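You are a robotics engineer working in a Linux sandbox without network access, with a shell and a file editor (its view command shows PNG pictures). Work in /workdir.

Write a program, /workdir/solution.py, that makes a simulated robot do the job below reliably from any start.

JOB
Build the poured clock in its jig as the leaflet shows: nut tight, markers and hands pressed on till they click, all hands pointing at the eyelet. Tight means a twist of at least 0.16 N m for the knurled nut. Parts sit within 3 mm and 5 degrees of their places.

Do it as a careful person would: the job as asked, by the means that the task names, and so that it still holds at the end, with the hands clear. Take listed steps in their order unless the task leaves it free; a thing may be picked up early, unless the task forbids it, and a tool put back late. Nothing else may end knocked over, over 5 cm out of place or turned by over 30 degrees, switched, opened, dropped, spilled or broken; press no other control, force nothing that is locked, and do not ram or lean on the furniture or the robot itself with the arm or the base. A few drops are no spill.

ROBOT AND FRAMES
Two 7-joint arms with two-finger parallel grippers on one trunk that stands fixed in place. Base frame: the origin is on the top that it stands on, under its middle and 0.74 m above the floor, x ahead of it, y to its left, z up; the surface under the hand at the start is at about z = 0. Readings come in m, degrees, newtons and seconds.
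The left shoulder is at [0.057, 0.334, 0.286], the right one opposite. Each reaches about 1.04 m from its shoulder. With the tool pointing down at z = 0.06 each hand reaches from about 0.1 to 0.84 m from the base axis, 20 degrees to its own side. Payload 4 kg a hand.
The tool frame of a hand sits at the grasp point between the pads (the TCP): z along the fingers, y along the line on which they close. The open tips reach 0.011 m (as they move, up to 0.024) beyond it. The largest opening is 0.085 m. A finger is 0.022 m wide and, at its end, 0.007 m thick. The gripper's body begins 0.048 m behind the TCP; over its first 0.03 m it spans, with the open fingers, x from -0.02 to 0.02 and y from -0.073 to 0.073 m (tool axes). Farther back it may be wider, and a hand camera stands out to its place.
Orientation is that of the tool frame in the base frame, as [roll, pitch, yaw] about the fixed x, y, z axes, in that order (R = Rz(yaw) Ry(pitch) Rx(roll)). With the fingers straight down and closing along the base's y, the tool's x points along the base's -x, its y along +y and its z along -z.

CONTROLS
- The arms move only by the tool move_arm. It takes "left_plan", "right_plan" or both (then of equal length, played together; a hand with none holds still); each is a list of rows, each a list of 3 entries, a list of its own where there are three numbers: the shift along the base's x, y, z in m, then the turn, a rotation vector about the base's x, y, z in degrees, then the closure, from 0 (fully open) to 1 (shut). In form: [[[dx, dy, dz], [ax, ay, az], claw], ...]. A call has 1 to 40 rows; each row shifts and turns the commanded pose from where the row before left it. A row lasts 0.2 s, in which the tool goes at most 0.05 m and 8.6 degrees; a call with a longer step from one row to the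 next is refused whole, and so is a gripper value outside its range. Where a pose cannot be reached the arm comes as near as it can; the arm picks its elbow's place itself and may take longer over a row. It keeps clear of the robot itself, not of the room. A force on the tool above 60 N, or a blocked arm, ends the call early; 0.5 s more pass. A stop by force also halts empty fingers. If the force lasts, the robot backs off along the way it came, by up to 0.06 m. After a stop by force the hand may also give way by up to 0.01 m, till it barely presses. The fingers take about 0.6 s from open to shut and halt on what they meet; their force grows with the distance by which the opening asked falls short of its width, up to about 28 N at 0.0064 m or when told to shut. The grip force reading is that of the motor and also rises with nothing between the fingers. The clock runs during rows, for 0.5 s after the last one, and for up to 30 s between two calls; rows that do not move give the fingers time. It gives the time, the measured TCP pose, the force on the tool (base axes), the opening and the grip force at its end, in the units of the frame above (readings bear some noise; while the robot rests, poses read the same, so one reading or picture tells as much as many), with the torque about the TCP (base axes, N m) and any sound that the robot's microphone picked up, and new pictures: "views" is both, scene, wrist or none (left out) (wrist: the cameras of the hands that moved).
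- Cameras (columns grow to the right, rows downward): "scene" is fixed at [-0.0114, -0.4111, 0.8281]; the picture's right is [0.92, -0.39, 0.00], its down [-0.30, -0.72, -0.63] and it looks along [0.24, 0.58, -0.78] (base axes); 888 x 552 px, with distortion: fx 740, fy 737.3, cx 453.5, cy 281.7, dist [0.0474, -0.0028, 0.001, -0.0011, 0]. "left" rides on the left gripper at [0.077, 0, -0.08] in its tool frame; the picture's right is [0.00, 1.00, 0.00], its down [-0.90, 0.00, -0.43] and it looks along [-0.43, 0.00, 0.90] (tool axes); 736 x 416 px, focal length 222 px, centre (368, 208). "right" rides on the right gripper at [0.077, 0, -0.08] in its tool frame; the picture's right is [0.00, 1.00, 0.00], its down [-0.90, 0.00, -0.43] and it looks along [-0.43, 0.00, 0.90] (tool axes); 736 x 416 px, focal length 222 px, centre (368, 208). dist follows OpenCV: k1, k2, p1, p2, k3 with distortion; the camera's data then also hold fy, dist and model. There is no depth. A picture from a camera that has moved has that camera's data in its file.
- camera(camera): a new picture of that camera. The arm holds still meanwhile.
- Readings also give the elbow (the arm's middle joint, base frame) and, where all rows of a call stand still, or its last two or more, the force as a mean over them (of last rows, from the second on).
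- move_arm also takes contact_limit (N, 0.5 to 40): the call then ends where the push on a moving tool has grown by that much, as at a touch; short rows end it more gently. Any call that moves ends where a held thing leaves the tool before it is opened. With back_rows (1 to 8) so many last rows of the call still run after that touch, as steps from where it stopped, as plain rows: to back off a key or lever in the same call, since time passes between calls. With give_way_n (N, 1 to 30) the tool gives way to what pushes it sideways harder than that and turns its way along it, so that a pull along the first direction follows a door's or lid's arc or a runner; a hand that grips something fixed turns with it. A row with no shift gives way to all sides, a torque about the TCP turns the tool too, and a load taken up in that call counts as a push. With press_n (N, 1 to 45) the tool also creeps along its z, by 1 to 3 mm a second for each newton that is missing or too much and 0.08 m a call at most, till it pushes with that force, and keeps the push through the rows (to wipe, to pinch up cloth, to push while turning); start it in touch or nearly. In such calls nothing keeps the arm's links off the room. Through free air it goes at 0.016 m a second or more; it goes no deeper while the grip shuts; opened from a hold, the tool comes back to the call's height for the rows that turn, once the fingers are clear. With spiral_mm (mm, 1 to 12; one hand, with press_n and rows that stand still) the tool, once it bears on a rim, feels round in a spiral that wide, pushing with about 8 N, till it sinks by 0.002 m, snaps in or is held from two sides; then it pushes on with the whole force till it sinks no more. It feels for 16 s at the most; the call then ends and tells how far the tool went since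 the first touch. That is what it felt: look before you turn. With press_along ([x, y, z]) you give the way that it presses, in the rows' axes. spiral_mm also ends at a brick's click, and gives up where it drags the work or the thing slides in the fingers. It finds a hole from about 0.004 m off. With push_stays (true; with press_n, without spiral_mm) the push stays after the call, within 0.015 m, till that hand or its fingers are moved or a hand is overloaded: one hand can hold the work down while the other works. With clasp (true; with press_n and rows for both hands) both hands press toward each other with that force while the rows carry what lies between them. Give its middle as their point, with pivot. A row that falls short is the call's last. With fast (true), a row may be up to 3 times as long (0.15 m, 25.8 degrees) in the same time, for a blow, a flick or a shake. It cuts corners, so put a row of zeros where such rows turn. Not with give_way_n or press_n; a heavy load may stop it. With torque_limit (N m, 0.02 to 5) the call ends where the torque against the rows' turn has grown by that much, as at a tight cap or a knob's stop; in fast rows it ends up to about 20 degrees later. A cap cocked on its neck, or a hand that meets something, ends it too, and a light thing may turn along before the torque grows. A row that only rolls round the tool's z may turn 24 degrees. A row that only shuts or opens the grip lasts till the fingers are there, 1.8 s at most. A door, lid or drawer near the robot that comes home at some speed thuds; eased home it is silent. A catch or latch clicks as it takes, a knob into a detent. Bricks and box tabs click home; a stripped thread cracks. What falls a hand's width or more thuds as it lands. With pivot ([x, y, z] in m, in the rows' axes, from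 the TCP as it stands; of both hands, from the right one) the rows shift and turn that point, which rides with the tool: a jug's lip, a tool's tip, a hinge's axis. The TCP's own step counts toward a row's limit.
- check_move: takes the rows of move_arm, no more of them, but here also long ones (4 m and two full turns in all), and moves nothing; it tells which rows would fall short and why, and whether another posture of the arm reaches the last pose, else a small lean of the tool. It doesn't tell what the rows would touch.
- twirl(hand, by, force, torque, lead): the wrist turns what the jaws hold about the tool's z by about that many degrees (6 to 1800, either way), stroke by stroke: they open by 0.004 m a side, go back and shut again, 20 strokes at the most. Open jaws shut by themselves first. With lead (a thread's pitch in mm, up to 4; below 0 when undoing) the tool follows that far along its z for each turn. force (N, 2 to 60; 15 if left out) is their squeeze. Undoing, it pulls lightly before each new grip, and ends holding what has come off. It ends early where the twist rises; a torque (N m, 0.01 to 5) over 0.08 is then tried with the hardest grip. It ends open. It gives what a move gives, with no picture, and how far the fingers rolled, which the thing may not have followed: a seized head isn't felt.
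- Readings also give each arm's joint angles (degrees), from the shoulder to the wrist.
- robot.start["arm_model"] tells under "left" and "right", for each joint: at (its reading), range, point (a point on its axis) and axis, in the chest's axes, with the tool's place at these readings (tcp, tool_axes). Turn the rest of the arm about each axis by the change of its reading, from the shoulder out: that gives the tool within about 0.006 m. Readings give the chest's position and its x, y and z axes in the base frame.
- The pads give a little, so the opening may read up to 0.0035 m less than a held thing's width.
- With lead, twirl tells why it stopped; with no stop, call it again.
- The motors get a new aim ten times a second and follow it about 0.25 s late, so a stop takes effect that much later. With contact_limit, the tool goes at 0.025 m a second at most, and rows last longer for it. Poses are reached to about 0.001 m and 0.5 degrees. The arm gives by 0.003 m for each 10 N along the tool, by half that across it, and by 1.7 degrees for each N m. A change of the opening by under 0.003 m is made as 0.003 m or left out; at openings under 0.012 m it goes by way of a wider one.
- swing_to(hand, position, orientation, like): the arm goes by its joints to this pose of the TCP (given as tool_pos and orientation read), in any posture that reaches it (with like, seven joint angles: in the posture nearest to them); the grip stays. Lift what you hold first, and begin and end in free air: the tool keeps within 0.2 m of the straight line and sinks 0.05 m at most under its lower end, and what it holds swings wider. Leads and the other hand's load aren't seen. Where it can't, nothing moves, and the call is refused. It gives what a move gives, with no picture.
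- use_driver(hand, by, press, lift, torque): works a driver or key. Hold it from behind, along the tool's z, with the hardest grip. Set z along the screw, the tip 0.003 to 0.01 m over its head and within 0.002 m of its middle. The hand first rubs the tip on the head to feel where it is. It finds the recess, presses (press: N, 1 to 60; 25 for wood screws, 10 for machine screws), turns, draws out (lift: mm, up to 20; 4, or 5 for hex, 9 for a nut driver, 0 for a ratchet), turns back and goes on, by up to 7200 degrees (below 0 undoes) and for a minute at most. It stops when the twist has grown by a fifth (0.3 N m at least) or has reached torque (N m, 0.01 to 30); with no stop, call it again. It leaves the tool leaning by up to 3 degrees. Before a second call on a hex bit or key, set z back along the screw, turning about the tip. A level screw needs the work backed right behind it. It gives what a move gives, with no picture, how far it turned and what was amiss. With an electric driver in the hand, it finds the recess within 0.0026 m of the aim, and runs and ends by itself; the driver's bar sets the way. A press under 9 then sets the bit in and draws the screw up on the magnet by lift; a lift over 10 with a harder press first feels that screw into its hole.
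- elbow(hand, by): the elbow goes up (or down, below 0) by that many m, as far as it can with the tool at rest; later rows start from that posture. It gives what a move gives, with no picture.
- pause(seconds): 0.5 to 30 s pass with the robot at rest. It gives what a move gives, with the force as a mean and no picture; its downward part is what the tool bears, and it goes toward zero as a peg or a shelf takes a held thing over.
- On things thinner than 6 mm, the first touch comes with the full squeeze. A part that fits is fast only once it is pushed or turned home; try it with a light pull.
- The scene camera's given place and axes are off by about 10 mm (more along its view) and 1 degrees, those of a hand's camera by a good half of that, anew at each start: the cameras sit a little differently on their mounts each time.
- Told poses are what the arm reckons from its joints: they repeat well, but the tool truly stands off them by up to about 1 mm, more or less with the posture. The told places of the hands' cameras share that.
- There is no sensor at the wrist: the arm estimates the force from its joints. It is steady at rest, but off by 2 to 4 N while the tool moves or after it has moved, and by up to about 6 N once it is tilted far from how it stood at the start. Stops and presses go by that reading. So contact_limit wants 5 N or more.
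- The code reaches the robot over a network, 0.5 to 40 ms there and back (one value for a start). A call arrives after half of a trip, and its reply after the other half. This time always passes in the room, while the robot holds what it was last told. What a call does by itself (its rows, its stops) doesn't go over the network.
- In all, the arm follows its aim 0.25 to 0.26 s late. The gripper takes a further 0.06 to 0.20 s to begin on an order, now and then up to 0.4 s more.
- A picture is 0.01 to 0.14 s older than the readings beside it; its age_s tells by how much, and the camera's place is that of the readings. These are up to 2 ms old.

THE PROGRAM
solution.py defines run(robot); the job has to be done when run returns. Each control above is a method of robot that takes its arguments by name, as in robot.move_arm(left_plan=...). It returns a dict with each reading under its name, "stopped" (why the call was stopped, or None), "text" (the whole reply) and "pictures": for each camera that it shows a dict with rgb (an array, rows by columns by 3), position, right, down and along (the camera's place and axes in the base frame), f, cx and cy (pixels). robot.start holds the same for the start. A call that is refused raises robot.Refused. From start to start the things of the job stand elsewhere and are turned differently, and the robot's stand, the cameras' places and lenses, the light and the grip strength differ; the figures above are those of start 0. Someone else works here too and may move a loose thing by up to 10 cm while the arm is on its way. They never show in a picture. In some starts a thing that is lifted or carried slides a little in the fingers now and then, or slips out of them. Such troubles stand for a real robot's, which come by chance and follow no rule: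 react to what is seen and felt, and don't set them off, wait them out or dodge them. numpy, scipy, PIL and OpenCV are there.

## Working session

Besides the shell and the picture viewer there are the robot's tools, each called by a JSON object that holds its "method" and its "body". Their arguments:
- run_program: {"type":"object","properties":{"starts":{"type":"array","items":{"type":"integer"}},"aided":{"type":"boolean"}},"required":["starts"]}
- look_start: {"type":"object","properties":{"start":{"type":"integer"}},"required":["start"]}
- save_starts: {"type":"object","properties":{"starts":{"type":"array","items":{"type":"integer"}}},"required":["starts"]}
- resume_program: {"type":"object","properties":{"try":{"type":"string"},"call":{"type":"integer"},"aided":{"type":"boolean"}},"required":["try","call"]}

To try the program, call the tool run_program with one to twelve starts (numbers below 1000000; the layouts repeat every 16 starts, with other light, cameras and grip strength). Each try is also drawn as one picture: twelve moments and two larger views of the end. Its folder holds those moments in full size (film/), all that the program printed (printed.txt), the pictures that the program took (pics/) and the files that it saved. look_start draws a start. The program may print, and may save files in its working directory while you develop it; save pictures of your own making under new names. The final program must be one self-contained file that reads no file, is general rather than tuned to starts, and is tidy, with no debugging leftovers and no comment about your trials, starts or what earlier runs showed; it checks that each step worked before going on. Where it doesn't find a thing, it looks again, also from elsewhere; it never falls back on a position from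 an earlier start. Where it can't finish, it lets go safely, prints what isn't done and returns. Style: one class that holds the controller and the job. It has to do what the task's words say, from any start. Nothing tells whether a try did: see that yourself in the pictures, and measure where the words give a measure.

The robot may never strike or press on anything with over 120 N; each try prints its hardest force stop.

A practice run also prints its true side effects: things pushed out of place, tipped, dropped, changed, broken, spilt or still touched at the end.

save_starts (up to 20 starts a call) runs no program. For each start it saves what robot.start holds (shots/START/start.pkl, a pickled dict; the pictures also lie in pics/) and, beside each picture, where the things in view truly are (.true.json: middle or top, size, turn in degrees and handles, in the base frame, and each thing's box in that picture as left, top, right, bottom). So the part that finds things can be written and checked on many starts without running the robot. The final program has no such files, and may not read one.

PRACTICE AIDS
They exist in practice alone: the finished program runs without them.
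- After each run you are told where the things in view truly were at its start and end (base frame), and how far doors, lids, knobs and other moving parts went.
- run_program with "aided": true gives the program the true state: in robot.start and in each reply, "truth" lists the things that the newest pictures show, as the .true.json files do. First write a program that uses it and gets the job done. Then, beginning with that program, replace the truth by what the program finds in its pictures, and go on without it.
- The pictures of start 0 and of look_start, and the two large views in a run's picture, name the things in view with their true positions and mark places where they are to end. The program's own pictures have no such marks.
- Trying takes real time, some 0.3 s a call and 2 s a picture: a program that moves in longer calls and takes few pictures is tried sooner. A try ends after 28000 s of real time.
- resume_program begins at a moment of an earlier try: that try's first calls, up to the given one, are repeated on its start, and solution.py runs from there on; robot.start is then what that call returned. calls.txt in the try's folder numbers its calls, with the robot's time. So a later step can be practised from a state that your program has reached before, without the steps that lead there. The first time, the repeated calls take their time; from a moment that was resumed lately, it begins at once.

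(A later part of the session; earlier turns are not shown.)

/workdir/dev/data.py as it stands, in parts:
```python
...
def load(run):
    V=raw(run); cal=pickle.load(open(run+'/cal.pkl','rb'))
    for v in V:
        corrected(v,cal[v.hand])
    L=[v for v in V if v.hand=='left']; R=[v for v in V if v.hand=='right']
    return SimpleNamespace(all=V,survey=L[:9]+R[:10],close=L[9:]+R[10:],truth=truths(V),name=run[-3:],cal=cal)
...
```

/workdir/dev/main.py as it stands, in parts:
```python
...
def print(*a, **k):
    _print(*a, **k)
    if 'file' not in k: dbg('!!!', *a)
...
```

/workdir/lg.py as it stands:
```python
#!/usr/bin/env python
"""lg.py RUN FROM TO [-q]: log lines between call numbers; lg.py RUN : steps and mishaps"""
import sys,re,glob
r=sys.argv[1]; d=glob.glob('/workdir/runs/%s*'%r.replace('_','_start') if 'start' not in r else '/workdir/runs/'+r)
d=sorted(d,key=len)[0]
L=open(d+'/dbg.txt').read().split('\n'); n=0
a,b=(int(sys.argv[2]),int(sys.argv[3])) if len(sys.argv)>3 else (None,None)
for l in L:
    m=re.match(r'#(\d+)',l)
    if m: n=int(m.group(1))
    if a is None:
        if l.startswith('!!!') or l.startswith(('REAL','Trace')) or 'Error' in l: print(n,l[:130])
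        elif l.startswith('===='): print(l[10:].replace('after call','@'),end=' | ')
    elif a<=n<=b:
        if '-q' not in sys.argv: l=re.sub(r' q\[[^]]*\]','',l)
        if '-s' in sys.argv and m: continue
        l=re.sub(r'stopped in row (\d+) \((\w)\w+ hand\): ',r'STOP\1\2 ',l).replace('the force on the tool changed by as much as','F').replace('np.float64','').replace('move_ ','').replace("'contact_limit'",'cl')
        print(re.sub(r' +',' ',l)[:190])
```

```bash
cd /workdir && sed -n 400,740p src/f_robot.py
```

```text
        elif not free:
            self.move(hand, backed(self.aim[hand], 0.6))
        grip = np.linalg.inv(self.pose(hand)) @ seen.pose
        grip[1, 3] -= apply(grip, UP * 7.5 if part.kind == "marker" else np.zeros(3))[1]
        self.set_grip(hand, part.width - 4 if part is RUBBER or grasp.use == "pinch" else 0)
        if abs(self.width(hand) - grasp.width) > 2.5:
            self.set_grip(hand, grasp.opening)
            raise RuntimeError(f"the fingers missed the {part.name}")
        self.failed.pop()
        self.forget(thing)
        self.load[hand] = SimpleNamespace(part=part, grip=grip, width=self.width(hand), rest=thing.pose)
        self.move(hand, shifted(self.aim[hand], 15 * UP), 5)
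        self.arrive(hand)
        return grasp

    def release(self, hand):
        """Lets go and backs off; returns the part where it was left."""
        load = self.load[hand]
        left = SimpleNamespace(part=load.part, pose=self.pose(hand) @ load.grip, views=[])
        self.load[hand] = None
        self.set_grip(hand, load.width + 9)
        self.back_off(hand)
        return left

    def set_down(self, hand):
        """Puts the load on a free spot of the table that is easy to reach; returns it as a loose thing."""
        load, room = self.load[hand], self.room(ahead=True)
        free = ndimage.distance_transform_edt(room[..., 0] < 5) * BENCH_CELL
        needed = 20 + max(np.linalg.norm(body.corners, axis=1).max() for body in load.part.solids)

        def bother(spot):
            return (sum(max(0, abs(apart(spot, self.arms[arm].shoulder) - 470) - 160) for arm in HANDS) / 15
                    + apart(spot, self.aim[hand][:3, 3]) / 200 - min(look_up(free, spot), needed + 25) / 12)

        spots = grid_over((120, -500), (self.leaflet - 70, 400), 20).reshape(-1, 3)
        spots = sorted(spots[look_up(free, spots) > needed], key=bother)[:8]
        rests = [(cost + bother(spot), frame(spot, rot("z", turn)) @ stance)
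                 for cost, stance in stances_for(load) for spot in spots for turn in range(0, 360, 30)]
        choice = self.go_over_best([self.option(hand, pose, 25, load.width + 9, room, cost, rest=rest)
                                    for cost, rest in rests
                                    for pose in [rest @ np.linalg.inv(load.grip)] if pose[2, 2] < -0.35])
        self.move(hand, shifted(choice.pose, 8 * UP))
        self.move(hand, shifted(choice.pose, -3 * UP), 2, contact_limit=5)
        thing = self.release(hand)
        thing.pose = choice.rest
        self.loose.append(thing)
        return thing

    def hand_over(self, giver):
        """The other hand takes the marker, held by its peg, by the head; returns that hand."""
        taker, load = OTHER[giver], self.load[giver]
        heading, meeting = -90 * SIDE[taker], np.array([400, self.clock[1, 3] + 140, 200])
        taking = frame(meeting, tool_axes(heading, 90) @ rot("z", 180)) @ frame(UP * -fingertip(load.part.width))
        grip = frame(UP * (fingertip(load.part.width) + load.part.tips), rot("x", 180))
        givings = [taking @ grip @ frame(np.zeros(3), rot("z", turn)) @ np.linalg.inv(load.grip)
                   for turn in range(0, 360, 2)]
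        giving = max(givings, key=lambda pose: pose[2, 0] - pose[2, 2])
        self.go_over_best([self.option(giver, giving, 0, 0)])
        self.go_over_best([self.option(taker, taking, 50, 34)], alone=False)
        taking = self.pose(giver) @ np.linalg.inv(giving) @ taking
        self.move(taker, backed(taking, 15))
        if not self.move(taker, taking, 3, contact_limit=6):
            self.move(taker, backed(self.aim[taker], 2))
        self.set_grip(taker, 0)
        if abs(self.width(taker) - load.part.width) > 2.5:
            self.set_grip(taker, 34)
            raise RuntimeError(f"the {taker} hand missed the {load.part.name}")
        self.load[taker] = SimpleNamespace(part=load.part, grip=grip, width=self.width(taker), rest=np.eye(4))
        self.release(giver)
        return taker

    def fetch(self, part, place=np.zeros(3)):
        """Returns the hand that holds such a part, gripped fit for mounting it at that place of the clock."""
        point = apply(self.clock, place + UP * (part.seat + part.tips))
        costs = {hand: min(self.option(hand, grip_pose(point, heading, part.width), 0, 0).cost
                           for heading in range(0, 360, 30)) for hand in HANDS}
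        able = [hand for hand in HANDS if costs[hand] < min(costs.values()) + 5]
        for _ in range(5):
            things = [thing for thing in self.loose if thing.part is part] or [self.seek(part)]
            grasp = self.pick(min(things, key=lambda thing: apart(place_of(thing), self.clock[:3, 3])), able)
            hand = self.hand_over(grasp.hand) if grasp.use == "pass" else grasp.hand
            if grasp.use != "move" and hand in able:
                return hand
            self.set_down(hand)
        raise RuntimeError(f"no good grip on a {part.name}")

    def free_hands(self):
        """Backs both hands off, sets down what they hold and notes what they lost."""
        for hand in HANDS:
            if self.load[hand] and not self.holds(hand):
                self.lost.append((self.load[hand].part, self.pose(hand)[:3, 3]))
                self.load[hand] = None
            if not self.load[hand] and self.opening[hand] < self.width(hand) - 1:
                self.set_grip(hand, self.width(hand) + 8)
            self.aim[hand] = self.pose(hand)
            if not self.parked(hand):
                self.back_off(hand, 50)
        for hand in HANDS:
            if self.load[hand]:
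                self.set_down(hand)

    def attempt(self, step, *arguments):
        """Does a step; after a mishap it frees the hands, finds what was lost and begins the step again."""
        for tries in range(TRIES):
            try:
                if tries:
                    self.free_hands()
                while self.lost:
                    self.seek(*self.lost[0])
                    self.lost.pop(0)
                return step(*arguments)
            except self.mishaps as mishap:
                if tries == TRIES - 1:
                    raise
                print(f"Trying again: {mishap}.")

    # ------------------------------------------------------------ the job

    def line_up(self, hand, place, turns, above):
        """Carries the load over its seat and lines it up from one look at both; returns the tool's pose there."""
        load = self.load[hand]
        seats = [self.clock @ frame(place + UP * load.part.seat, rot("z", turn)) for turn in turns]
        room = self.room()
        choice = self.go_over_best([self.option(hand, seat @ np.linalg.inv(load.grip), above - load.part.seat,
                                                load.width + 9, room, seat=seat) for seat in seats])
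        view = self.look(hand)
        held, anchor = self.load_seen(hand, view), refine([view], self.anchor.part, self.anchor.pose)
        load.grip = np.linalg.inv(self.pose(hand)) @ held.pose
        return anchor.pose @ np.linalg.inv(self.anchor.pose) @ choice.seat @ np.linalg.inv(load.grip)

    def slip_on(self, hand, goal, first, slack):
        """Lowers the load from the first height to within slack of the goal. Where it catches, it slides in a spiral
        and then tries places round about. Returns the goal as it was found."""
        self.move(hand, shifted(goal, first * UP), 15)
        self.clicked = False
        for number, offset in enumerate([(0, 0), (0, 0), *circle(1.0, count=6), *circle(2.0, count=8)]):
            trial = shifted(goal, np.r_[offset, 0])
            if number == 1:
                self.follow({hand: [self.aim[hand]] * 3}, press_n=8, spiral_mm=3, press_along=[0, 0, -1])
                trial = at_height(self.aim[hand], goal[2, 3])
            elif number:
                self.move(hand, shifted(self.aim[hand], 3 * UP))
                self.move(hand, at_height(trial, self.aim[hand][2, 3]))
            short = self.feel_down(hand, trial)
            if not self.holds(hand):
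                break
            if short < slack:
                return trial
        raise RuntimeError(f"the {self.load[hand].part.name} does not go on")

    def feel_top(self, hand, part, pose):
        """Sets the fingertips on a part that should lie at the pose; tells how much higher it is, and the tool's pose."""
        top = grip_pose(apply(pose, UP * part.top), heading_of(self.aim[hand]), part.straddle)
        self.move(hand, backed(top, 12))
        self.set_grip(hand, part.straddle)
        return self.feel_down(hand, top), top

    def leave_seated(self, hand):
        """Lets the load go and checks that it lies at its seat: by a look, and by touch if that leaves a doubt."""
        left = self.release(hand)
        seat = frame(self.clock[:3, 3] + UP * left.part.landing, left.pose[:3, :3])
        seen = identify([self.look(hand)], left.part, [seat], 2.5)
        if seen.fit < 0.6 or apart(place_of(seen), seat[:3, 3]) > 3:
            high, _ = self.feel_top(hand, left.part, seat)
            self.back_off(hand)
            if not -1.3 < high < 2.5:
                self.loose.append(left)
                raise RuntimeError(f"the {left.part.name} does not sit right")
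        self.built.append(SimpleNamespace(part=left.part, pose=seat))

    def clear_round_jig(self):
        """Moves away the markers that would be hard to take once the face is in the jig."""
        def hindered(thing):
            now, then = (min(grasp.cost for grasp in self.grasps(thing, HANDS, ahead)) for ahead in (False, True))
            return then > max(4, now + 1)

        for marker in [thing for thing in self.loose if thing.part.kind == "marker" and hindered(thing)]:
            self.set_down(self.pick(marker).hand)

    def mount_movement(self):
        hand = self.fetch(MOVEMENT)
        self.slip_on(hand, self.line_up(hand, np.zeros(3), range(0, 360, 90), 70), 10, 4.5)
        self.leave_seated(hand)

    def mount_washer(self, part):
        hand = self.fetch(part)
        self.slip_on(hand, self.line_up(hand, np.zeros(3), range(0, 360, 30), 95), 86 - part.seat, part.landing - part.seat + 3 - min(0, part.tips))
        self.leave_seated(hand)

    def carry_face(self, hold, poses, **options):
        return self.follow({hand: [pose @ hold[hand] for pose in poses] for hand in HANDS}, **options)

    def reach_round_face(self, face, seat):
        """Brings both hands over the face's rim in a way that also lets them set it on its seat."""
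        room, ways = self.room(face), []
        for angle in range(0, 360, 10):
            for flips in ((0, 0), (180, 180), (180, 0)):
                options = [self.option(hand, pose @ hold, 60, CRADLE_OPENING, room) for pose in (face.pose, seat)
                           for hand, hold in cradle(angle, flips, -4).items()]
                across = abs(wrap(bearing(options[0].pose[:3, 3] - options[1].pose[:3, 3]) - 90)) / 60
                ways.append((sum(option.cost for option in options) + across ** 2, angle, flips, options[:2]))
        above = [at_height(pose, 100) for pose in (face.pose, seat)]
        carry = [face.pose, *between(*above, 30), seat]
        for cost, angle, flips, options in sorted(ways, key=lambda way: way[0])[:12]:
            if cost == np.inf:
                break
            with suppress(RuntimeError):
                self.go_over_best(options[:1])
                self.go_over_best(options[1:], alone=False)
                if self.reachable({hand: [pose @ hold for pose in carry]
                                   for hand, hold in cradle(angle, flips, 0).items()}):
                    return angle, flips
        raise RuntimeError("the face is out of reach")

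    def mount_face(self):
        face = next((thing for thing in self.loose if thing.part is FACE), None) or self.seek(FACE)
        seat = at_height(self.clock, FACE.seat)
        way = self.reach_round_face(face, seat)
        seen = identify([self.look(hand) for hand in HANDS], FACE, [face.pose])
        if seen.quality < SURE:
            self.forget(face)
            self.seek(FACE, place_of(face))
            raise RuntimeError("the face was not where it had been")
        loose, tight = cradle(*way, -4), cradle(*way, 6)
        self.carry_face(loose, between(at_height(seen.pose, seen.pose[2, 3] + 60), seen.pose, 12))
        for squeeze in (0, 2, 4, 6):
            self.carry_face(cradle(*way, squeeze), [seen.pose])
        lifted, over = at_height(seen.pose, 100), at_height(seat, 100)
        self.carry_face(tight, between(seen.pose, lifted, 7) + between(lifted, over, 18, least=8)
                        + between(over, at_height(over, 88), 6))
        over = at_height(over, 88)
        self.forget(face)
        if apart(*(self.pose(hand)[:3, 3] for hand in HANDS)) < apart(*(hold[:3, 3] for hold in tight.values())) + 5:
            self.seek(FACE, seat[:3, 3])
            raise RuntimeError("the face left the hands")
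        held = refine([self.look(hand) for hand in HANDS], FACE, over, (3, 3, 2, 1.5, 1.5, 5), wide=(8, 5))
        correction = np.linalg.inv(held.pose if held.quality > SURE else over) @ over
        correction = frame(correction[:3, 3], rot("z", bearing(correction[:3, 0])))
        self.carry_face(tight, [pose @ correction for pose in [over] * 2 + between(over, at_height(seat, 52), 4)])
        self.carry_face(tight, [pose @ correction for pose in between(at_height(seat, 52), at_height(seat, 43), 2)],
                        contact_limit=6)
        self.carry_face(loose, [seat @ correction] * 2 + between(seat, at_height(seat, 110), 15))
        placed = identify([self.look(hand) for hand in HANDS], FACE, [seat], loose=(3, 3, 3, 2, 2, 5))
        if placed.quality < SURE or abs(placed.pose[2, 3] - FACE.seat) > 2 or placed.pose[2, 2] < np.cos(np.radians(2)):
            self.loose.append(placed)
            raise RuntimeError("the face does not sit right")
        self.anchor = refine(placed.views, FACE, seat)
        self.clock = at_height(self.anchor.pose, 0)
        self.built.append(self.anchor)

    def roll(self, hand, angle, step, **options):
        """Turns the tool about its own axis, clockwise if above 0; tells whether it got to the end."""
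        start, count = self.aim[hand], int(np.ceil(max(1, abs(angle) / step)))
        return self.follow({hand: [turned(start, -angle * n / count) for n in range(1, count + 1)]}, **options)

    def tighten_nut(self):
        """Screws the nut down, stroke by stroke, till it holds the twist; then feels its height."""
        seat = self.clock[:3, 3] + NUT.seat * UP
        easiest = {hand: bearing(self.arms[hand].shoulder - seat) for hand in HANDS}
        choice = self.go_over_best([self.option(hand, grip_pose(seat + 2 * UP, easiest[hand] + STROKE / 2, NUT.width), 45,
                                                NUT.width + 9) for hand in HANDS])
        hand, grip = choice.hand, choice.pose
        self.move(hand, grip, 6, contact_limit=8)
        total = twist = 0.0
        while twist < NUT_TWIST:
            self.set_grip(hand, 0)
            if abs(self.width(hand) - NUT.width) > 2.5 or total > 11 * 360:
                raise RuntimeError("the nut does not get tight")
            if total < 360:
                self.move(hand, backed(self.aim[hand], -1))
            if not self.roll(hand, STROKE, 12, torque_limit=NUT_TWIST + 0.06):
                self.roll(hand, 8, 2)
            went = (heading_of(grip) - heading_of(self.aim[hand]) + 30) % 360 - 30
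            # The arm's friction misleads the torque reading, but not what falls away as the fingers open.
            twist = self.state[hand + "_wrist_torque"][2]
            self.set_grip(hand, NUT.width + 9)
            twist -= self.state[hand + "_wrist_torque"][2]
            total += max(went, 20)
            self.move(hand, frame(grip[:3, 3], self.aim[hand][:3, :3]))
            self.roll(hand, -30 * round(went / 30), 24)
        high, _ = self.feel_top(hand, NUT, frame(seat))
        self.back_off(hand)
        if high > 1.8:
            raise RuntimeError("the nut binds before it is down")
        self.built[-1].pose = frame(seat)

    def push(self, hand, pose, force):
        """Pushes with that force on what the tool touches at the pose, then eases off."""
        self.move(hand, backed(pose, -force / STIFFNESS), 1.5)
        self.move(hand, self.pose(hand), 3)

    def press_home(self, hand, goal):
        """Pushes the load on till it clicks; if it slides in the fingers first, the fingertips press on its top."""
        part, seat = self.load[hand].part, goal @ self.load[hand].grip
        self.push(hand, goal, 18)
        placed = self.release(hand)
        if not self.clicked:
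            _, top = self.feel_top(hand, part, seat)
            for force in (22, 32):
                if not self.clicked:
                    self.push(hand, top, force)
            self.back_off(hand)
        if not self.clicked:
            self.loose.append(placed)
            raise RuntimeError(f"the {part.name} does not click")
        self.built.append(placed)

    def mount_marker(self, hour):
        hand = self.fetch(SMALL if hour % 3 else LARGE, HOURS[hour])
        goal = self.line_up(hand, HOURS[hour], range(0, 360, 20), 72)
        self.press_home(hand, self.slip_on(hand, goal, 8, 3.8))

    def mount_hand(self, part):
        hand = self.fetch(part)
        goal = self.line_up(hand, np.zeros(3), [0], 95)
        self.press_home(hand, self.slip_on(hand, goal, 86 - part.seat, 3.5))

    def steps(self):
        return ([("finding the kit", self.take_bearings), ("clearing round the jig", self.clear_round_jig),
                 ("movement", self.mount_movement), ("rubber washer", self.mount_washer, RUBBER),
                 ("face", self.mount_face), ("steel washer", self.mount_washer, STEEL),
                 ("nut", self.mount_washer, NUT), ("tightening the nut", self.tighten_nut)]
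                + [(f"marker {hour or 12}", self.mount_marker, hour)
                   for hour in sorted(range(12), key=lambda hour: hour % 3 > 0)]
                + [(part.name, self.mount_hand, part) for part in (HOUR_HAND, MINUTE_HAND, SECOND_HAND)])

    def run(self):
        steps = self.steps()
        try:
            while steps:
                self.attempt(*steps[0][1:])
                steps.pop(0)
            print("The clock is built.")
        except self.mishaps as mishap:
            print(f"Gave up: {mishap}. Not done: {', '.join(step[0] for step in steps)}.")
            with suppress(*self.mishaps):
                self.free_hands()
        for hand in HANDS:
            with suppress(*self.mishaps):
                self.park(hand)
```

```bash
cd /workdir && cat dev/x24.py && head -20 dev/x25.py && cat dev/ed.py && ./lg.py 041_75
```

```text
import os as _os
_start = int(_os.getcwd().split('start')[-1])
_rng = np.random.default_rng(_start + SEED)
_line_up = ClockBuilder.line_up
def line_up(self, hand, place, turns, above):
    load = self.load[hand]
    todo = DROPS.get(load.part.name)
    if todo:
        kind = todo.pop(0)
        if kind == 'here':
            p = self.aim[hand][:3, 3] + np.r_[_rng.uniform(-5, 5, 2), 0]
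            self.move(hand, frame(p, self.aim[hand][:3, :3]))
        else:
            if kind == 'jig':
                p = apply(self.clock, place) + _rng.uniform(15, 90) * toward(_rng.uniform(0, 360))
                p[2] = look_up(ndimage.maximum_filter(self.room()[..., 0], 45 if load.part is MOVEMENT else 15), p) + 12
            else:
                free = ndimage.distance_transform_edt(self.room()[..., 0] < 5) * BENCH_CELL
                spots = grid_over((200, -250), (450, 330), 10).reshape(-1, 3)
                spots = spots[look_up(free, spots) > (25 if kind == 'table' else -1)]
                p = spots[_rng.integers(len(spots))].copy()
                p[2] = 35 if kind == 'table' else look_up(ndimage.maximum_filter(self.room(clutter=46)[..., 0], 25), p) + 22
            self.go_over_best([self.option(hand, frame(p, rot('z', t) @ rot('y', _rng.uniform(-10, 10))) @ np.linalg.inv(load.grip), 0, 0) for t in range(0, 360, 30)])
        dbg('  * DROP', kind, load.part.name, p)
        self.set_grip(hand, load.width + 25)
        self.move(hand, shifted(self.aim[hand], 40 * UP))
        self.set_grip(hand, 0)
        self.arrive(hand)
    return _line_up(self, hand, place, turns, above)
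ClockBuilder.line_up = line_up
_steps = ClockBuilder.steps
ClockBuilder.steps = lambda self: [s for i, s in enumerate(_steps(self)) if i in STEPS]
_attempt = ClockBuilder.attempt
def attempt(self, step, *a):
    try: return _attempt(self, step, *a)
    except self.mishaps as m:
        print('FAILED STEP', m); self.lost = []
        with suppress(*self.mishaps): self.free_hands()
        self.lost = []
ClockBuilder.attempt = attempt
TRIES = 4
def _true(self, t):
    key = {'hour': 'hour', 'minute': 'minute', 'second': 'second'}.get(t.part.name.split()[0], t.part.name.split()[0])
    T = [u for u in self.robot.truth or [] if key in u['name']]
    if not T: return ''
    u = min(T, key=lambda u: apart(np.array(u['centre']) * 1000, place_of(t)))
    return 'TRUE %s tilt%s yaw%s' % (np.array(u['centre']) * 1000, u['tilt'], u['yaw'])
SEED = 0
import os as _os
_k = int(_os.getcwd().split('start')[-1]) % 3
_kinds = [['here', 'table'], ['table', 'jig'], ['jig', 'here']]
DROPS = {n: list(_kinds[(_k + i) % 3]) for i, n in enumerate(('steel washer', 'hour hand', 'minute hand', 'second hand'))}
DROPS['rubber washer'] = ['table']
DROPS['large marker'] = ['jig', 'low']
DROPS['small marker'] = ['low', 'jig']
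STEPS = (0, 1, 2, 3, 4, 5, 8, 12, 20, 21, 22)
import os as _os
_start = int(_os.getcwd().split('start')[-1])
_rng = np.random.default_rng(_start + SEED)
_line_up = ClockBuilder.line_up
def line_up(self, hand, place, turns, above):
    load = self.load[hand]
    todo = DROPS.get(load.part.name)
    if todo:
        kind = todo.pop(0)
        if kind == 'here':
            p = self.aim[hand][:3, 3] + np.r_[_rng.uniform(-5, 5, 2), 0]
A,B,C,D,E,F=['/workdir/src/'+n for n in ('a_head.py','b_camera.py','c_shapes.py','d_find.py','e_grasps.py','f_robot.py')]
def sub(p, old, new):
    s=open(p).read(); assert s.count(old)==1, (p, old[:60], s.count(old)); open(p,'w').write(s.replace(old,new))
def cut(p, a, b, new):
    """replace from marker a up to (not including) marker b; b None = end"""
    s=open(p).read(); assert s.count(a)==1,(a,s.count(a)); i=s.index(a); j=len(s) if b is None else s.index(b,i+1); open(p,'w').write(s[:i]+new+s[j:])
0 finding the kit @ 0 t=0 | 1 clearing round the jig @ 99 t=123 | 2 movement @ 99 t=123 | 3 rubber washer @ 114 t=173 | 126 !!! Trying again: the rubber washer left the fingers.
4 face @ 155 t=227 | 5 steel washer @ 175 t=252 | 188 !!! Trying again: the steel washer left the fingers.
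213 !!! Trying again: the steel washer left the fingers.
234 !!! Trying again: the steel washer left the fingers.
6 marker 12 @ 263 t=362 | 275 !!! Trying again: the large marker left the fingers.
324 !!! Trying again: the large marker left the fingers.
342 !!! Trying again: the fingers did not get down beside the large marker.
351 !!! Trying again: the fingers missed the large marker.
359 !!! FAILED STEP the fingers missed the large marker
7 marker 1 @ 360 t=536 | 367 !!! Trying again: the fingers missed the small marker.
390 !!! Trying again: the fingers did not get down beside the small marker.
429 !!! Trying again: the small marker left the fingers.
548 !!! Trying again: the fingers missed the small marker.
773 !!! FAILED STEP the fingers did not get down beside the small marker
8 hour hand @ 774 t=1300 | 786 !!! Trying again: the hour hand left the fingers.
811 !!! Trying again: the hour hand left the fingers.
9 minute hand @ 842 t=1406 | 854 !!! Trying again: the minute hand left the fingers.
872 !!! Trying again: the fingers did not get down beside the minute hand.
878 !!! Trying again: the fingers did not get down beside the minute hand.
884 !!! Trying again: the fingers did not get down beside the minute hand.
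890 !!! FAILED STEP the fingers did not get down beside the minute hand
10 second hand @ 891 t=1470 | 902 !!! Trying again: the second hand left the fingers.
920 !!! Trying again: the fingers did not get down beside the second hand.
926 !!! Trying again: the fingers did not get down beside the second hand.
932 !!! Trying again: the fingers did not get down beside the second hand.
938 !!! FAILED STEP the fingers did not get down beside the second hand
939 !!! The clock is built.
943 REAL 1951 s, cpu 362 s, 225 pics, 301 MB
```

```bash
cd /workdir && cat dev/main.py dev/harness.py lg.py; ls runs | tail -30; df -h /workdir | tail -1
```

```text
def _wrap(name, after):
    f = getattr(ClockBuilder, name)
    def g(self, *a, **k):
        r = f(self, *a, **k)
        try: after(self, r, *a, **k)
        except Exception: dbg('WRAPERR', _tb.format_exc()[-300:])
        return r
    setattr(ClockBuilder, name, g)
def _desc(t):
    return '%s %s ax%s yaw%.1f q%.2f' % (t.part.name, place_of(t), np.round(t.pose[:3, 2], 1), bearing(t.pose[:3, 0]), getattr(t, 'quality', 0))
def _true(self, t):
    T = [u for u in self.robot.truth or [] if t.part.name.split()[0] in u['name']]
    if not T: return ''
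    u = min(T, key=lambda u: apart(np.array(u['centre']) * 1000, place_of(t)))
    return 'TRUE %s tilt%s yaw%s' % (np.array(u['centre']) * 1000, u['tilt'], u['yaw'])
_wrap('take_stock', lambda s, r, v: [dbg('  * jig', _desc(s.jig), 'leaflet %.0f' % s.leaflet, {h: (c.offset, c.mount[:3, 3]) for h, c in s.cameras.items()})] + [dbg('  * stock', _desc(t)) for t in s.loose])
_wrap('confirm', lambda s, r, t, v: dbg('  * confirm', _desc(t), '->', r and (place_of(r) - place_of(t), round(r.quality, 2)), _true(s, t)))
_wrap('load_seen', lambda s, r, h, v: dbg('  * held', r.part.name, 'd', (np.linalg.inv(s.pose(h)) @ r.pose)[:3, 3] - s.load[h].grip[:3, 3], 'dyaw %.1f q%.2f' % (wrap(bearing(r.pose[:3, 0]) - bearing((s.pose(h) @ s.load[h].grip)[:3, 0])), r.quality), 'at', apply(r.pose, UP * r.part.top / 2), _true(s, r)))
_wrap('feel_down', lambda s, r, h, g, *a: dbg('  * short %.1f' % r, a, s.clicked))
_wrap('go_over_best', lambda s, r, o, **k: dbg('  * over', r.hand, getattr(r, 'use', ''), r.pose[:3, 3], 'h%.0f lean%.0f cost%.1f' % (heading_of(r.pose), np.degrees(np.arccos(-r.pose[2, 2] * 0.999999)), r.cost)))
_wrap('seek', lambda s, r, *a: dbg('  * seek', _desc(r), _true(s, r)))
_wrap('feel_top', lambda s, r, h, p, q: dbg('  * top', p.name, '%.1f' % r[0]))
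_wrap('line_up', lambda s, r, *a: dbg('  * lineup shift', (r[:3, 3] - s.aim[a[0]][:3, 3])[:2], 'meas-aim', s.pose(a[0])[:3, 3] - s.aim[a[0]][:3, 3]))
_wrap('pick', lambda s, r, t, *a: dbg('  * picked', t.part.name, r.use, 'w%.1f force %.1f' % (s.width(r.hand), s.state[r.hand + '_gripper_force'])))
_lu = {}
_wrap('line_up', lambda s, r, *a: _lu.update(goal=r))
_wrap('push', lambda s, r, h, g, f: dbg('  * push', h, f, s.clicked, 'base', s.pose(h)[:3, 3] - (_lu['goal'] if s.load[h] else g)[:3, 3]))
_ident = identify
def identify(views, part, *a, **k):
    r = _ident(views, part, *a, **k)
    if part.kind in ('face', 'jig') and r.quality > 0.25: dbg('  * ident', _desc(r), 'tilt %.1f' % np.degrees(np.arccos(min(1, r.pose[2, 2]))))
    return r
_refine = refine
def refine(views, part, pose, *a, **k):
    r = _refine(views, part, pose, *a, **k)
    if k.get('wide') and part is FACE: dbg('  * wide', _desc(r), 'moved', r.pose[:3, 3] - pose[:3, 3])
    return r
_print = print
def print(*a, **k):
    _print(*a, **k)
    if 'file' not in k: dbg('!!!', *a)
def dev_main(robot):
    import os
    if os.path.exists('/workdir/dev/resume.txt'):
        src, n = [l.split() for l in open('/workdir/dev/resume.txt') if l.split()[0].split('_')[1] == os.getcwd().split('_')[-1]][0]
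        d = _pk.load(open('/workdir/runs/%s/state%s.pkl' % (src, n), 'rb'))
        parts = {(p.name, len(p.solids)): p for p in globals().values() if isinstance(p, SimpleNamespace) and hasattr(p, 'solids')}
        b = ClockBuilder.__new__(ClockBuilder); b.__dict__.update(d); b.robot = robot; b.mishaps = (RuntimeError, ValueError, robot.Refused)
        for t in b.loose + b.built + [b.jig, b.anchor]: t.part = parts[t.part.name, len(t.part.solids)]
        first = int(n)
    else:
        b = ClockBuilder(robot); first = 0
    steps = b.steps()[first:]
    last = int(os.environ.get('LAST', open('/workdir/dev/last.txt').read() if os.path.exists('/workdir/dev/last.txt') else 99))
    def marked(i, name, f):
        def g(*a):
            if g.fresh:
                g.fresh = False
                dbg('==== step %d %s after call %d t=%.0f' % (i, name, robot.n, robot.st.get('time', 0)))
                if i:
                    for t in b.loose + b.built + [b.jig, b.anchor]:
                        for v in getattr(t, 'views', []): v.maps = {}
                    if i in (1, 2, 3, 4, 5, 6, 7, 8, 12, 20): _pk.dump({k: v for k, v in b.__dict__.items() if k not in ('robot', 'steps', 'mishaps')}, open('state%d.pkl' % i, 'wb'))
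            return f(*a)
        g.fresh = True
        return g
    b.steps = lambda: [(s[0], marked(i + first, s[0], s[1]), *s[2:]) for i, s in enumerate(steps) if i + first <= last]
    b.run()
    _pk.dump(b.cameras, open('cal.pkl', 'wb'))

_tum = tumbled
def tumbled(views, part, tint, place):
    r = _tum(views, part, tint, place)
    dbg('  * tumbled', place, '->', _desc(r), 'fit %.2f' % r.fit)
    return r


# ======== DEV HARNESS
import pickle as _pk, time as _tm, traceback as _tb
np.set_printoptions(precision=1, suppress=True, linewidth=200)
_F = open('dbg.txt', 'w')
def dbg(*a): print(*a, file=_F, flush=True)
class Spy:
    def __init__(s, robot):
        s.r = robot; s.start = robot.start; s.Refused = robot.Refused; s.n = 0; s.st = robot.start; s.pics = []; s.truth = robot.start.get('truth'); s.t0 = _tm.time()
    def __getattr__(s, name):
        def call(**kw):
            s.n += 1
            try: r = getattr(s.r, name)(**kw)
            except s.Refused as e:
                dbg('#%d' % s.n, name, 'REFUSED', str(e)[:200]); raise
            if 'time' in r: s.st = r
            if r.get('truth'): s.truth = r['truth']
            if name == 'camera':
                h = kw['camera']; p = {k: v for k, v in r['pictures'][h].items() if k != 'rgb'}
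                p.update(n=s.n, hand=h, truth=r.get('truth'), st={k: v for k, v in s.st.items() if k not in ('pictures', 'text', 'truth', 'arm_model')})
                s.pics.append(p); dbg('#%d cam %s' % (s.n, h[0]))
            elif name == 'check_move':
                if 'every row' not in r['text']: dbg('#%d check' % s.n, r['text'][:230].replace('\n', ' | '))
            else:
                hs = [h for h in HANDS if h + '_plan' in kw or kw.get('hand') == h]
                ex = [l[:110] for l in r['text'].split('\n') if not l.startswith(('time', 'left', 'right', 'chest'))]
                opt = {k: v for k, v in kw.items() if not k.endswith('_plan') and k not in ('hand', 'position', 'orientation', 'like')}
                dbg('#%d t%.0f' % (s.n, r['time']), name[:5], *['%s %s %s w%.1f F%s q%s' % (h[0], np.array(r[h + '_tool_pos']) * 1000, np.round(r[h + '_orientation']).astype(int), r[h + '_grip_width'] * 1000, np.array(r[h + '_ft_force']), np.round(r[h + '_joint angles']).astype(int)) for h in hs], opt or '', ex or '')
            return r
        return call
    def save(s):
        _pk.dump(s.pics, open('log.pkl', 'wb')); dbg('REAL %.0f s, cpu %.0f s, %d pics, %.0f MB' % (_tm.time() - s.t0, _tm.process_time(), len(s.pics), __import__('resource').getrusage(0).ru_maxrss / 1000))
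def run(robot):
    spy = Spy(robot)
    try: dev_main(spy)
    except Exception:
        dbg(_tb.format_exc()); print(_tb.format_exc()[-600:])
    spy.save()
#!/usr/bin/env python
"""lg.py RUN FROM TO [-q]: log lines between call numbers; lg.py RUN : steps and mishaps"""
import sys,re,glob
r=sys.argv[1]; d=glob.glob('/workdir/runs/%s*'%r.replace('_','_start') if 'start' not in r else '/workdir/runs/'+r)
d=sorted(d,key=len)[0]
L=open(d+'/dbg.txt').read().split('\n'); n=0
a,b=(int(sys.argv[2]),int(sys.argv[3])) if len(sys.argv)>3 else (None,None)
for l in L:
    m=re.match(r'#(\d+)',l)
    if m: n=int(m.group(1))
    if a is None:
        if l.startswith('!!!') or l.startswith(('REAL','Trace')) or 'Error' in l: print(n,l[:130])
        elif l.startswith('===='): print(l[10:].replace('after call','@'),end=' | ')
    elif a<=n<=b:
        if '-q' not in sys.argv: l=re.sub(r' q\[[^]]*\]','',l)
        if '-s' in sys.argv and m: continue
        l=re.sub(r'stopped in row (\d+) \((\w)\w+ hand\): ',r'STOP\1\2 ',l).replace('the force on the tool changed by as much as','F').replace('np.float64','').replace('move_ ','').replace("'contact_limit'",'cl')
        print(re.sub(r' +',' ',l)[:190])
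036_start54
036_start55
036_start56
036_start57
036_start58
036_start60
037_start61
037_start62
037_start63
037_start64
037_start65
037_start66
037_start68
037_start69
037_start70
037_start71
038_start61
039_start61
040_start61
041_start72
041_start73
041_start74
041_start75
041_start76
041_start77
041_start78
041_start79
041_start80
041_start81
042_start80
/dev/vda        252G   21G   61G  26% /
```

```bash
cd /workdir && ./lg.py 041_75 320 392 | cut -c1-170; ls runs/041_start75 runs/041_start75/film
```

```text
#321 t473 r [ 369.8 -184.4 99.4] [180 -7 90] w16.1 F[-0.6 0. -0.6] 
 * over right [ 370. -184. 99.5] h-90 lean7 cost0.0
 * DROP low large marker [ 370. -180. 68.]
#322 t475 r [ 369.7 -184.4 99.5] [180 -7 90] w41.6 F[-0.5 0. -0.5] 
#323 t476 r [ 369.9 -184.4 139.9] [180 -7 90] w41.6 F[ 0. 0.7 -0.7] 
#324 t477 r [ 370.1 -184.4 140. ] [180 -7 90] w0.0 F[-0.1 0.8 -0.5] 
!!! Trying again: the large marker left the fingers.
#325 t478 r [ 369.7 -190.6 190.1] [180 -7 90] w0.0 F[-0.5 0.7 -0.3] 
#327 t483 r [ 370.6 -183.5 138.6] [-180 0 -95] w85.1 F[-0.8 0.1 -0.8] 
 * over right [ 370.1 -184.4 140. ] h85 lean0 cost0.7
#328 cam r
#330 t486 r [ 370.6 -183.4 138.3] [-180 0 -15] w85.1 F[ 0.3 -0.1 -1.8] 
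 * over right [ 370.1 -184.4 140. ] h-195 lean0 cost0.3
#331 cam r
#333 t494 r [ 370.6 -183.6 138.9] [-180 0 65] w85.1 F[-0.1 -0.4 -0.9] 
 * over right [ 370.1 -184.4 140. ] h-115 lean0 cost0.1
#334 cam r
#336 t497 r [ 370.4 -183.4 138.4] [-180 0 145] w85.1 F[-0.7 0.7 0.1] 
 * over right [ 370.1 -184.4 140. ] h-35 lean0 cost0.3
#337 cam r
 * seek large marker [ 372.8 -141.6 5. ] ax[-0. 0. -1.] yaw-180.0 q0.58 
#339 t509 r [ 373.5 -147.5 93.5] [-180 0 90] w23.7 F[1.1 0.5 0.8] 
 * over right pass [ 372.8 -147.6 34.1] h-90 lean0 cost11.6
#340 cam r
 * confirm large marker [ 372.8 -141.6 5. ] ax[-0. 0. -1.] yaw-180.0 q0.58 -> (array([0.3, 0.3, 0. ]), (0.55)) 
#341 t511 r [ 373.7 -147.1 56. ] [-180 0 90] w23.7 F[-0.1 0.6 0.1] {cl: 10} 
#342 t513 r [ 374.2 -147. 38.6] [-180 0 90] w23.2 F[0.9 1.9 0.7] {cl: 6} ['STOP6r F was asked; the commanded pose now l']
!!! Trying again: the fingers did not get down beside the large marker.
#343 t515 r [ 372.8 -148. 88. ] [180 0 90] w23.7 F[ 0.2 0.2 -0.3] 
#345 t517 r [ 375.5 -146.9 93. ] [-180 0 120] w23.7 F[ 0.1 -0.4 0. ] 
 * over right pass [ 376.1 -146.6 34.1] h-60 lean0 cost14.5
#346 cam r
 * confirm large marker [ 373.1 -141.4 5. ] ax[-0. -0. -1.] yaw-179.9 q0.58 -> (array([-0.2, -0.4, 0. ]), (0.48)) 
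#347 t520 r [ 375.7 -147. 55.1] [-180 0 120] w23.7 F[-0.4 0.2 -0.1] {cl: 10} 
#348 t522 r [ 375.8 -146. 35.8] [-180 0 120] w23.2 F[-0.3 -1.3 0.5] {cl: 6} ['STOP6r F was asked; the commanded pose now l']
#349 t523 r [ 375.6 -147.1 35.9] [-180 0 120] w23.7 F[ 0. -1.1 0. ] 
#350 t524 r [ 376.4 -146.4 38.7] [180 0 120] w0.0 F[ 0.6 -0.2 6. ] 
#351 t525 r [ 376.3 -146.6 38.9] [-180 0 120] w22.8 F[ 0.9 0.2 -1. ] 
!!! Trying again: the fingers missed the large marker.
#352 t527 r [ 375.9 -147. 87.1] [-180 0 120] w22.8 F[ 0.8 1.4 -1.4] 
#354 t529 r [ 373. -147.9 91.5] [180 0 90] w22.8 F[ 0.2 0.6 -1.2] 
 * over right pass [ 372.9 -147.8 34.1] h-90 lean0 cost16.3
#355 cam r
 * confirm large marker [ 372.9 -141.8 5. ] ax[ 0. -0. -1.] yaw-179.9 q0.58 -> (array([0.6, 0.5, 0. ]), (0.58)) 
#356 t532 r [ 372.8 -147.4 55.1] [180 0 90] w22.8 F[ 0.2 0.1 -0.9] {cl: 10} 
#357 t533 r [ 373.6 -147.2 32.4] [180 0 90] w22.8 F[0.4 0.2 0. ] {cl: 6} 
#358 t534 r [ 373.5 -147.3 32.5] [180 0 90] w15.2 F[0.4 0.3 0.1] 
#359 t535 r [ 373.5 -147.3 32.5] [180 0 90] w23.7 F[0.5 0.4 0. ] 
!!! FAILED STEP the fingers missed the large marker
#360 t536 r [ 373.3 -147. 83.2] [180 0 90] w23.7 F[ 0.9 0.1 -1. ] 
==== step 7 marker 1 after call 360 t=536
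#362 t539 r [ 257.4 -150.4 91.1] [-180 0 75] w19.6 F[-0.3 0.5 -0.6] 
 * over right mount [ 258.1 -149.7 31.8] h-105 lean0 cost4.4
#363 cam r
 * confirm small marker [ 259.6 -143.9 10. ] ax[0. 0. 1.] yaw0.2 q0.53 -> (array([-0.3, -0.4, 0. ]), (0.46)) 
#364 t541 r [ 257.6 -149.5 53.9] [-180 0 75] w19.6 F[-0.1 0.1 0. ] {cl: 10} 
#365 t543 r [ 258.3 -149.4 31.4] [-180 0 75] w19.6 F[ 0.1 0.7 -0.7] {cl: 6} 
#366 t544 r [ 258.3 -149.5 31.4] [-180 0 75] w0.0 F[ 0.1 0.6 -0.7] 
#367 t545 r [ 258.3 -149.5 31.3] [-180 0 75] w20.0 F[ 0. 0.7 -0.7] 
!!! Trying again: the fingers missed the small marker.
#368 t547 r [ 257.7 -149.5 81.7] [-180 0 75] w20.0 F[ 0. -0.6 -2.1] 
#370 t548 r [ 257.6 -150.2 91.7] [-180 0 75] w20.0 F[-0.1 0.3 -1.8] 
 * over right mount [ 257.7 -150.2 31.8] h-105 lean0 cost8.2
#371 cam r
 * confirm small marker [ 259.3 -144.4 10. ] ax[ 0. -0. 1.] yaw0.2 q0.53 -> None 
#373 t554 r [ 259.9 -144.7 139.8] [-180 0 -77] w84.9 F[ 0.4 1. -0.8] 
 * over right [ 259.3 -144.4 140. ] h-257 lean0 cost0.6
#374 cam r
#376 t557 r [ 260.4 -144.7 139.7] [180 0 3] w84.9 F[-0.4 1.6 -0.4] 
 * over right [ 259.3 -144.4 140. ] h-177 lean0 cost0.2
#377 cam r
#379 t565 r [ 260.4 -144.4 140.2] [180 0 83] w84.9 F[ 0.1 0. -1. ] 
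 * over right [ 259.3 -144.4 140. ] h-97 lean0 cost0.0
#380 cam r
#382 t568 r [ 260.6 -144.3 140.1] [180 0 163] w84.9 F[ 0. 0. -0.8] 
 * over right [ 259.3 -144.4 140. ] h-17 lean0 cost0.4
#383 cam r
 * seek small marker [ 232.8 -157.6 6. ] ax[0.9 0.4 0. ] yaw-66.8 q0.68 
#385 t578 r [ 380.3 -481.3 260.2] [ 180 0 -120] w84.9 F[ 0.7 1. -1.2] 
 * over right [ 380. -480. 260.] h60 lean0 cost0.3
#387 t583 l [ 230.7 -159.6 86.8] [180 0 -67] w23.2 F[0.4 0.4 0.2] 
 * over left move [ 230.4 -158.5 26.2] h-247 lean0 cost6.4
#388 cam l
 * confirm small marker [ 232.8 -157.6 6. ] ax[0.9 0.4 0. ] yaw-66.8 q0.68 -> (array([ 0.1, 0.7, -0. ]), (0.78)) 
#389 t586 l [ 230.4 -158.9 48.2] [-180 0 -65] w23.2 F[ 0.9 -0.7 1.3] {cl: 10} 
#390 t587 l [ 230.3 -158.8 37.4] [-180 0 -65] w23.2 F[ 0.2 -0.2 2.1] {cl: 6} ['STOP5l F was asked; the commanded pose now li']
!!! Trying again: the fingers did not get down beside the small marker.
#391 t588 l [ 230.2 -159.1 87.7] [-180 0 -65] w23.2 F[ 1.3 -0.3 1. ] 
runs/041_start75:
cal.pkl
calls.txt
dbg.txt
film
film.png
log.pkl
pics
printed.txt
solution.py
state1.pkl
state2.pkl
state3.pkl
state4.pkl
state5.pkl
state6.pkl
state7.pkl
state8.pkl

runs/041_start75/film:
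00_0s.png
01_39s.png
02_92s.png
03_162s.png
04_225s.png
05_316s.png
06_524s.png
07_724s.png
08_914s.png
09_1087s.png
10_1344s.png
11_1540s.png
```

```bash
cd /workdir && python - <<'E'
import pickle, numpy as np
P=pickle.load(open('runs/041_start75/log.pkl','rb'))
last=None
for p in P:
    T={u['name']:u for u in p['truth'] or []}
    s=[(k,np.round(np.array(u['centre'])*1000,1).tolist(),u.get('tilt')) for k,u in T.items() if 'face' in k or 'movement' in k]
    if s!=last: print(p['n'],s)
    last=s
E
grep -n "lineup\|ident\|==== step" runs/041_start75/dbg.txt | cut -c1-150
```

```text
5 []
1:==== step 0 finding the kit after call 0 t=0
28:  * ident jig [314.9 -49.9   0. ] ax[-0. -0.  1.] yaw0.1 q0.81 tilt 0.0
29:  * ident jig [221.9 117.1  -0. ] ax[-0.  0.  1.] yaw161.9 q0.25 tilt 0.0
30:  * ident jig [ 585.1 -560.5   -0. ] ax[ 0. -0.  1.] yaw58.7 q0.38 tilt 0.0
43:  * ident jig [314.9 -49.7   0.7] ax[-0. -0.  1.] yaw0.1 q0.90 tilt 0.0
83:  * ident jig [315.  -50.8   0.3] ax[ 0. -0.  1.] yaw-0.0 q0.84 tilt 0.0
91:  * ident face [219.4 139.7  45. ] ax[-0.  0.  1.] yaw22.7 q0.65 tilt 0.0
113:==== step 1 clearing round the jig after call 99 t=123
114:==== step 2 movement after call 99 t=123
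128:  * lineup shift [0.2 0.4] meas-aim [-0.2 -0.  -0.1]
135:==== step 3 rubber washer after call 114 t=173
180:  * lineup shift [ 0.5 -0.2] meas-aim [-0.1 -0.   0.2]
187:==== step 4 face after call 155 t=227
194:  * ident face [219.2 139.7  45. ] ax[-0.  0.  1.] yaw22.7 q0.73 tilt 0.0
209:  * ident face [314.6 -49.7  46.5] ax[0. 0. 1.] yaw-0.4 q0.85 tilt 0.0
210:==== step 5 steel washer after call 175 t=252
310:  * lineup shift [-1.4 -1. ] meas-aim [-0.1 -0.1  0.1]
317:==== step 6 marker 12 after call 263 t=362
433:==== step 7 marker 1 after call 360 t=536
850:==== step 8 hour hand after call 774 t=1300
924:  * lineup shift [-0.1 -1.7] meas-aim [-0.1  0.  -0.4]
936:==== step 9 minute hand after call 842 t=1406
999:==== step 10 second hand after call 891 t=1470
```

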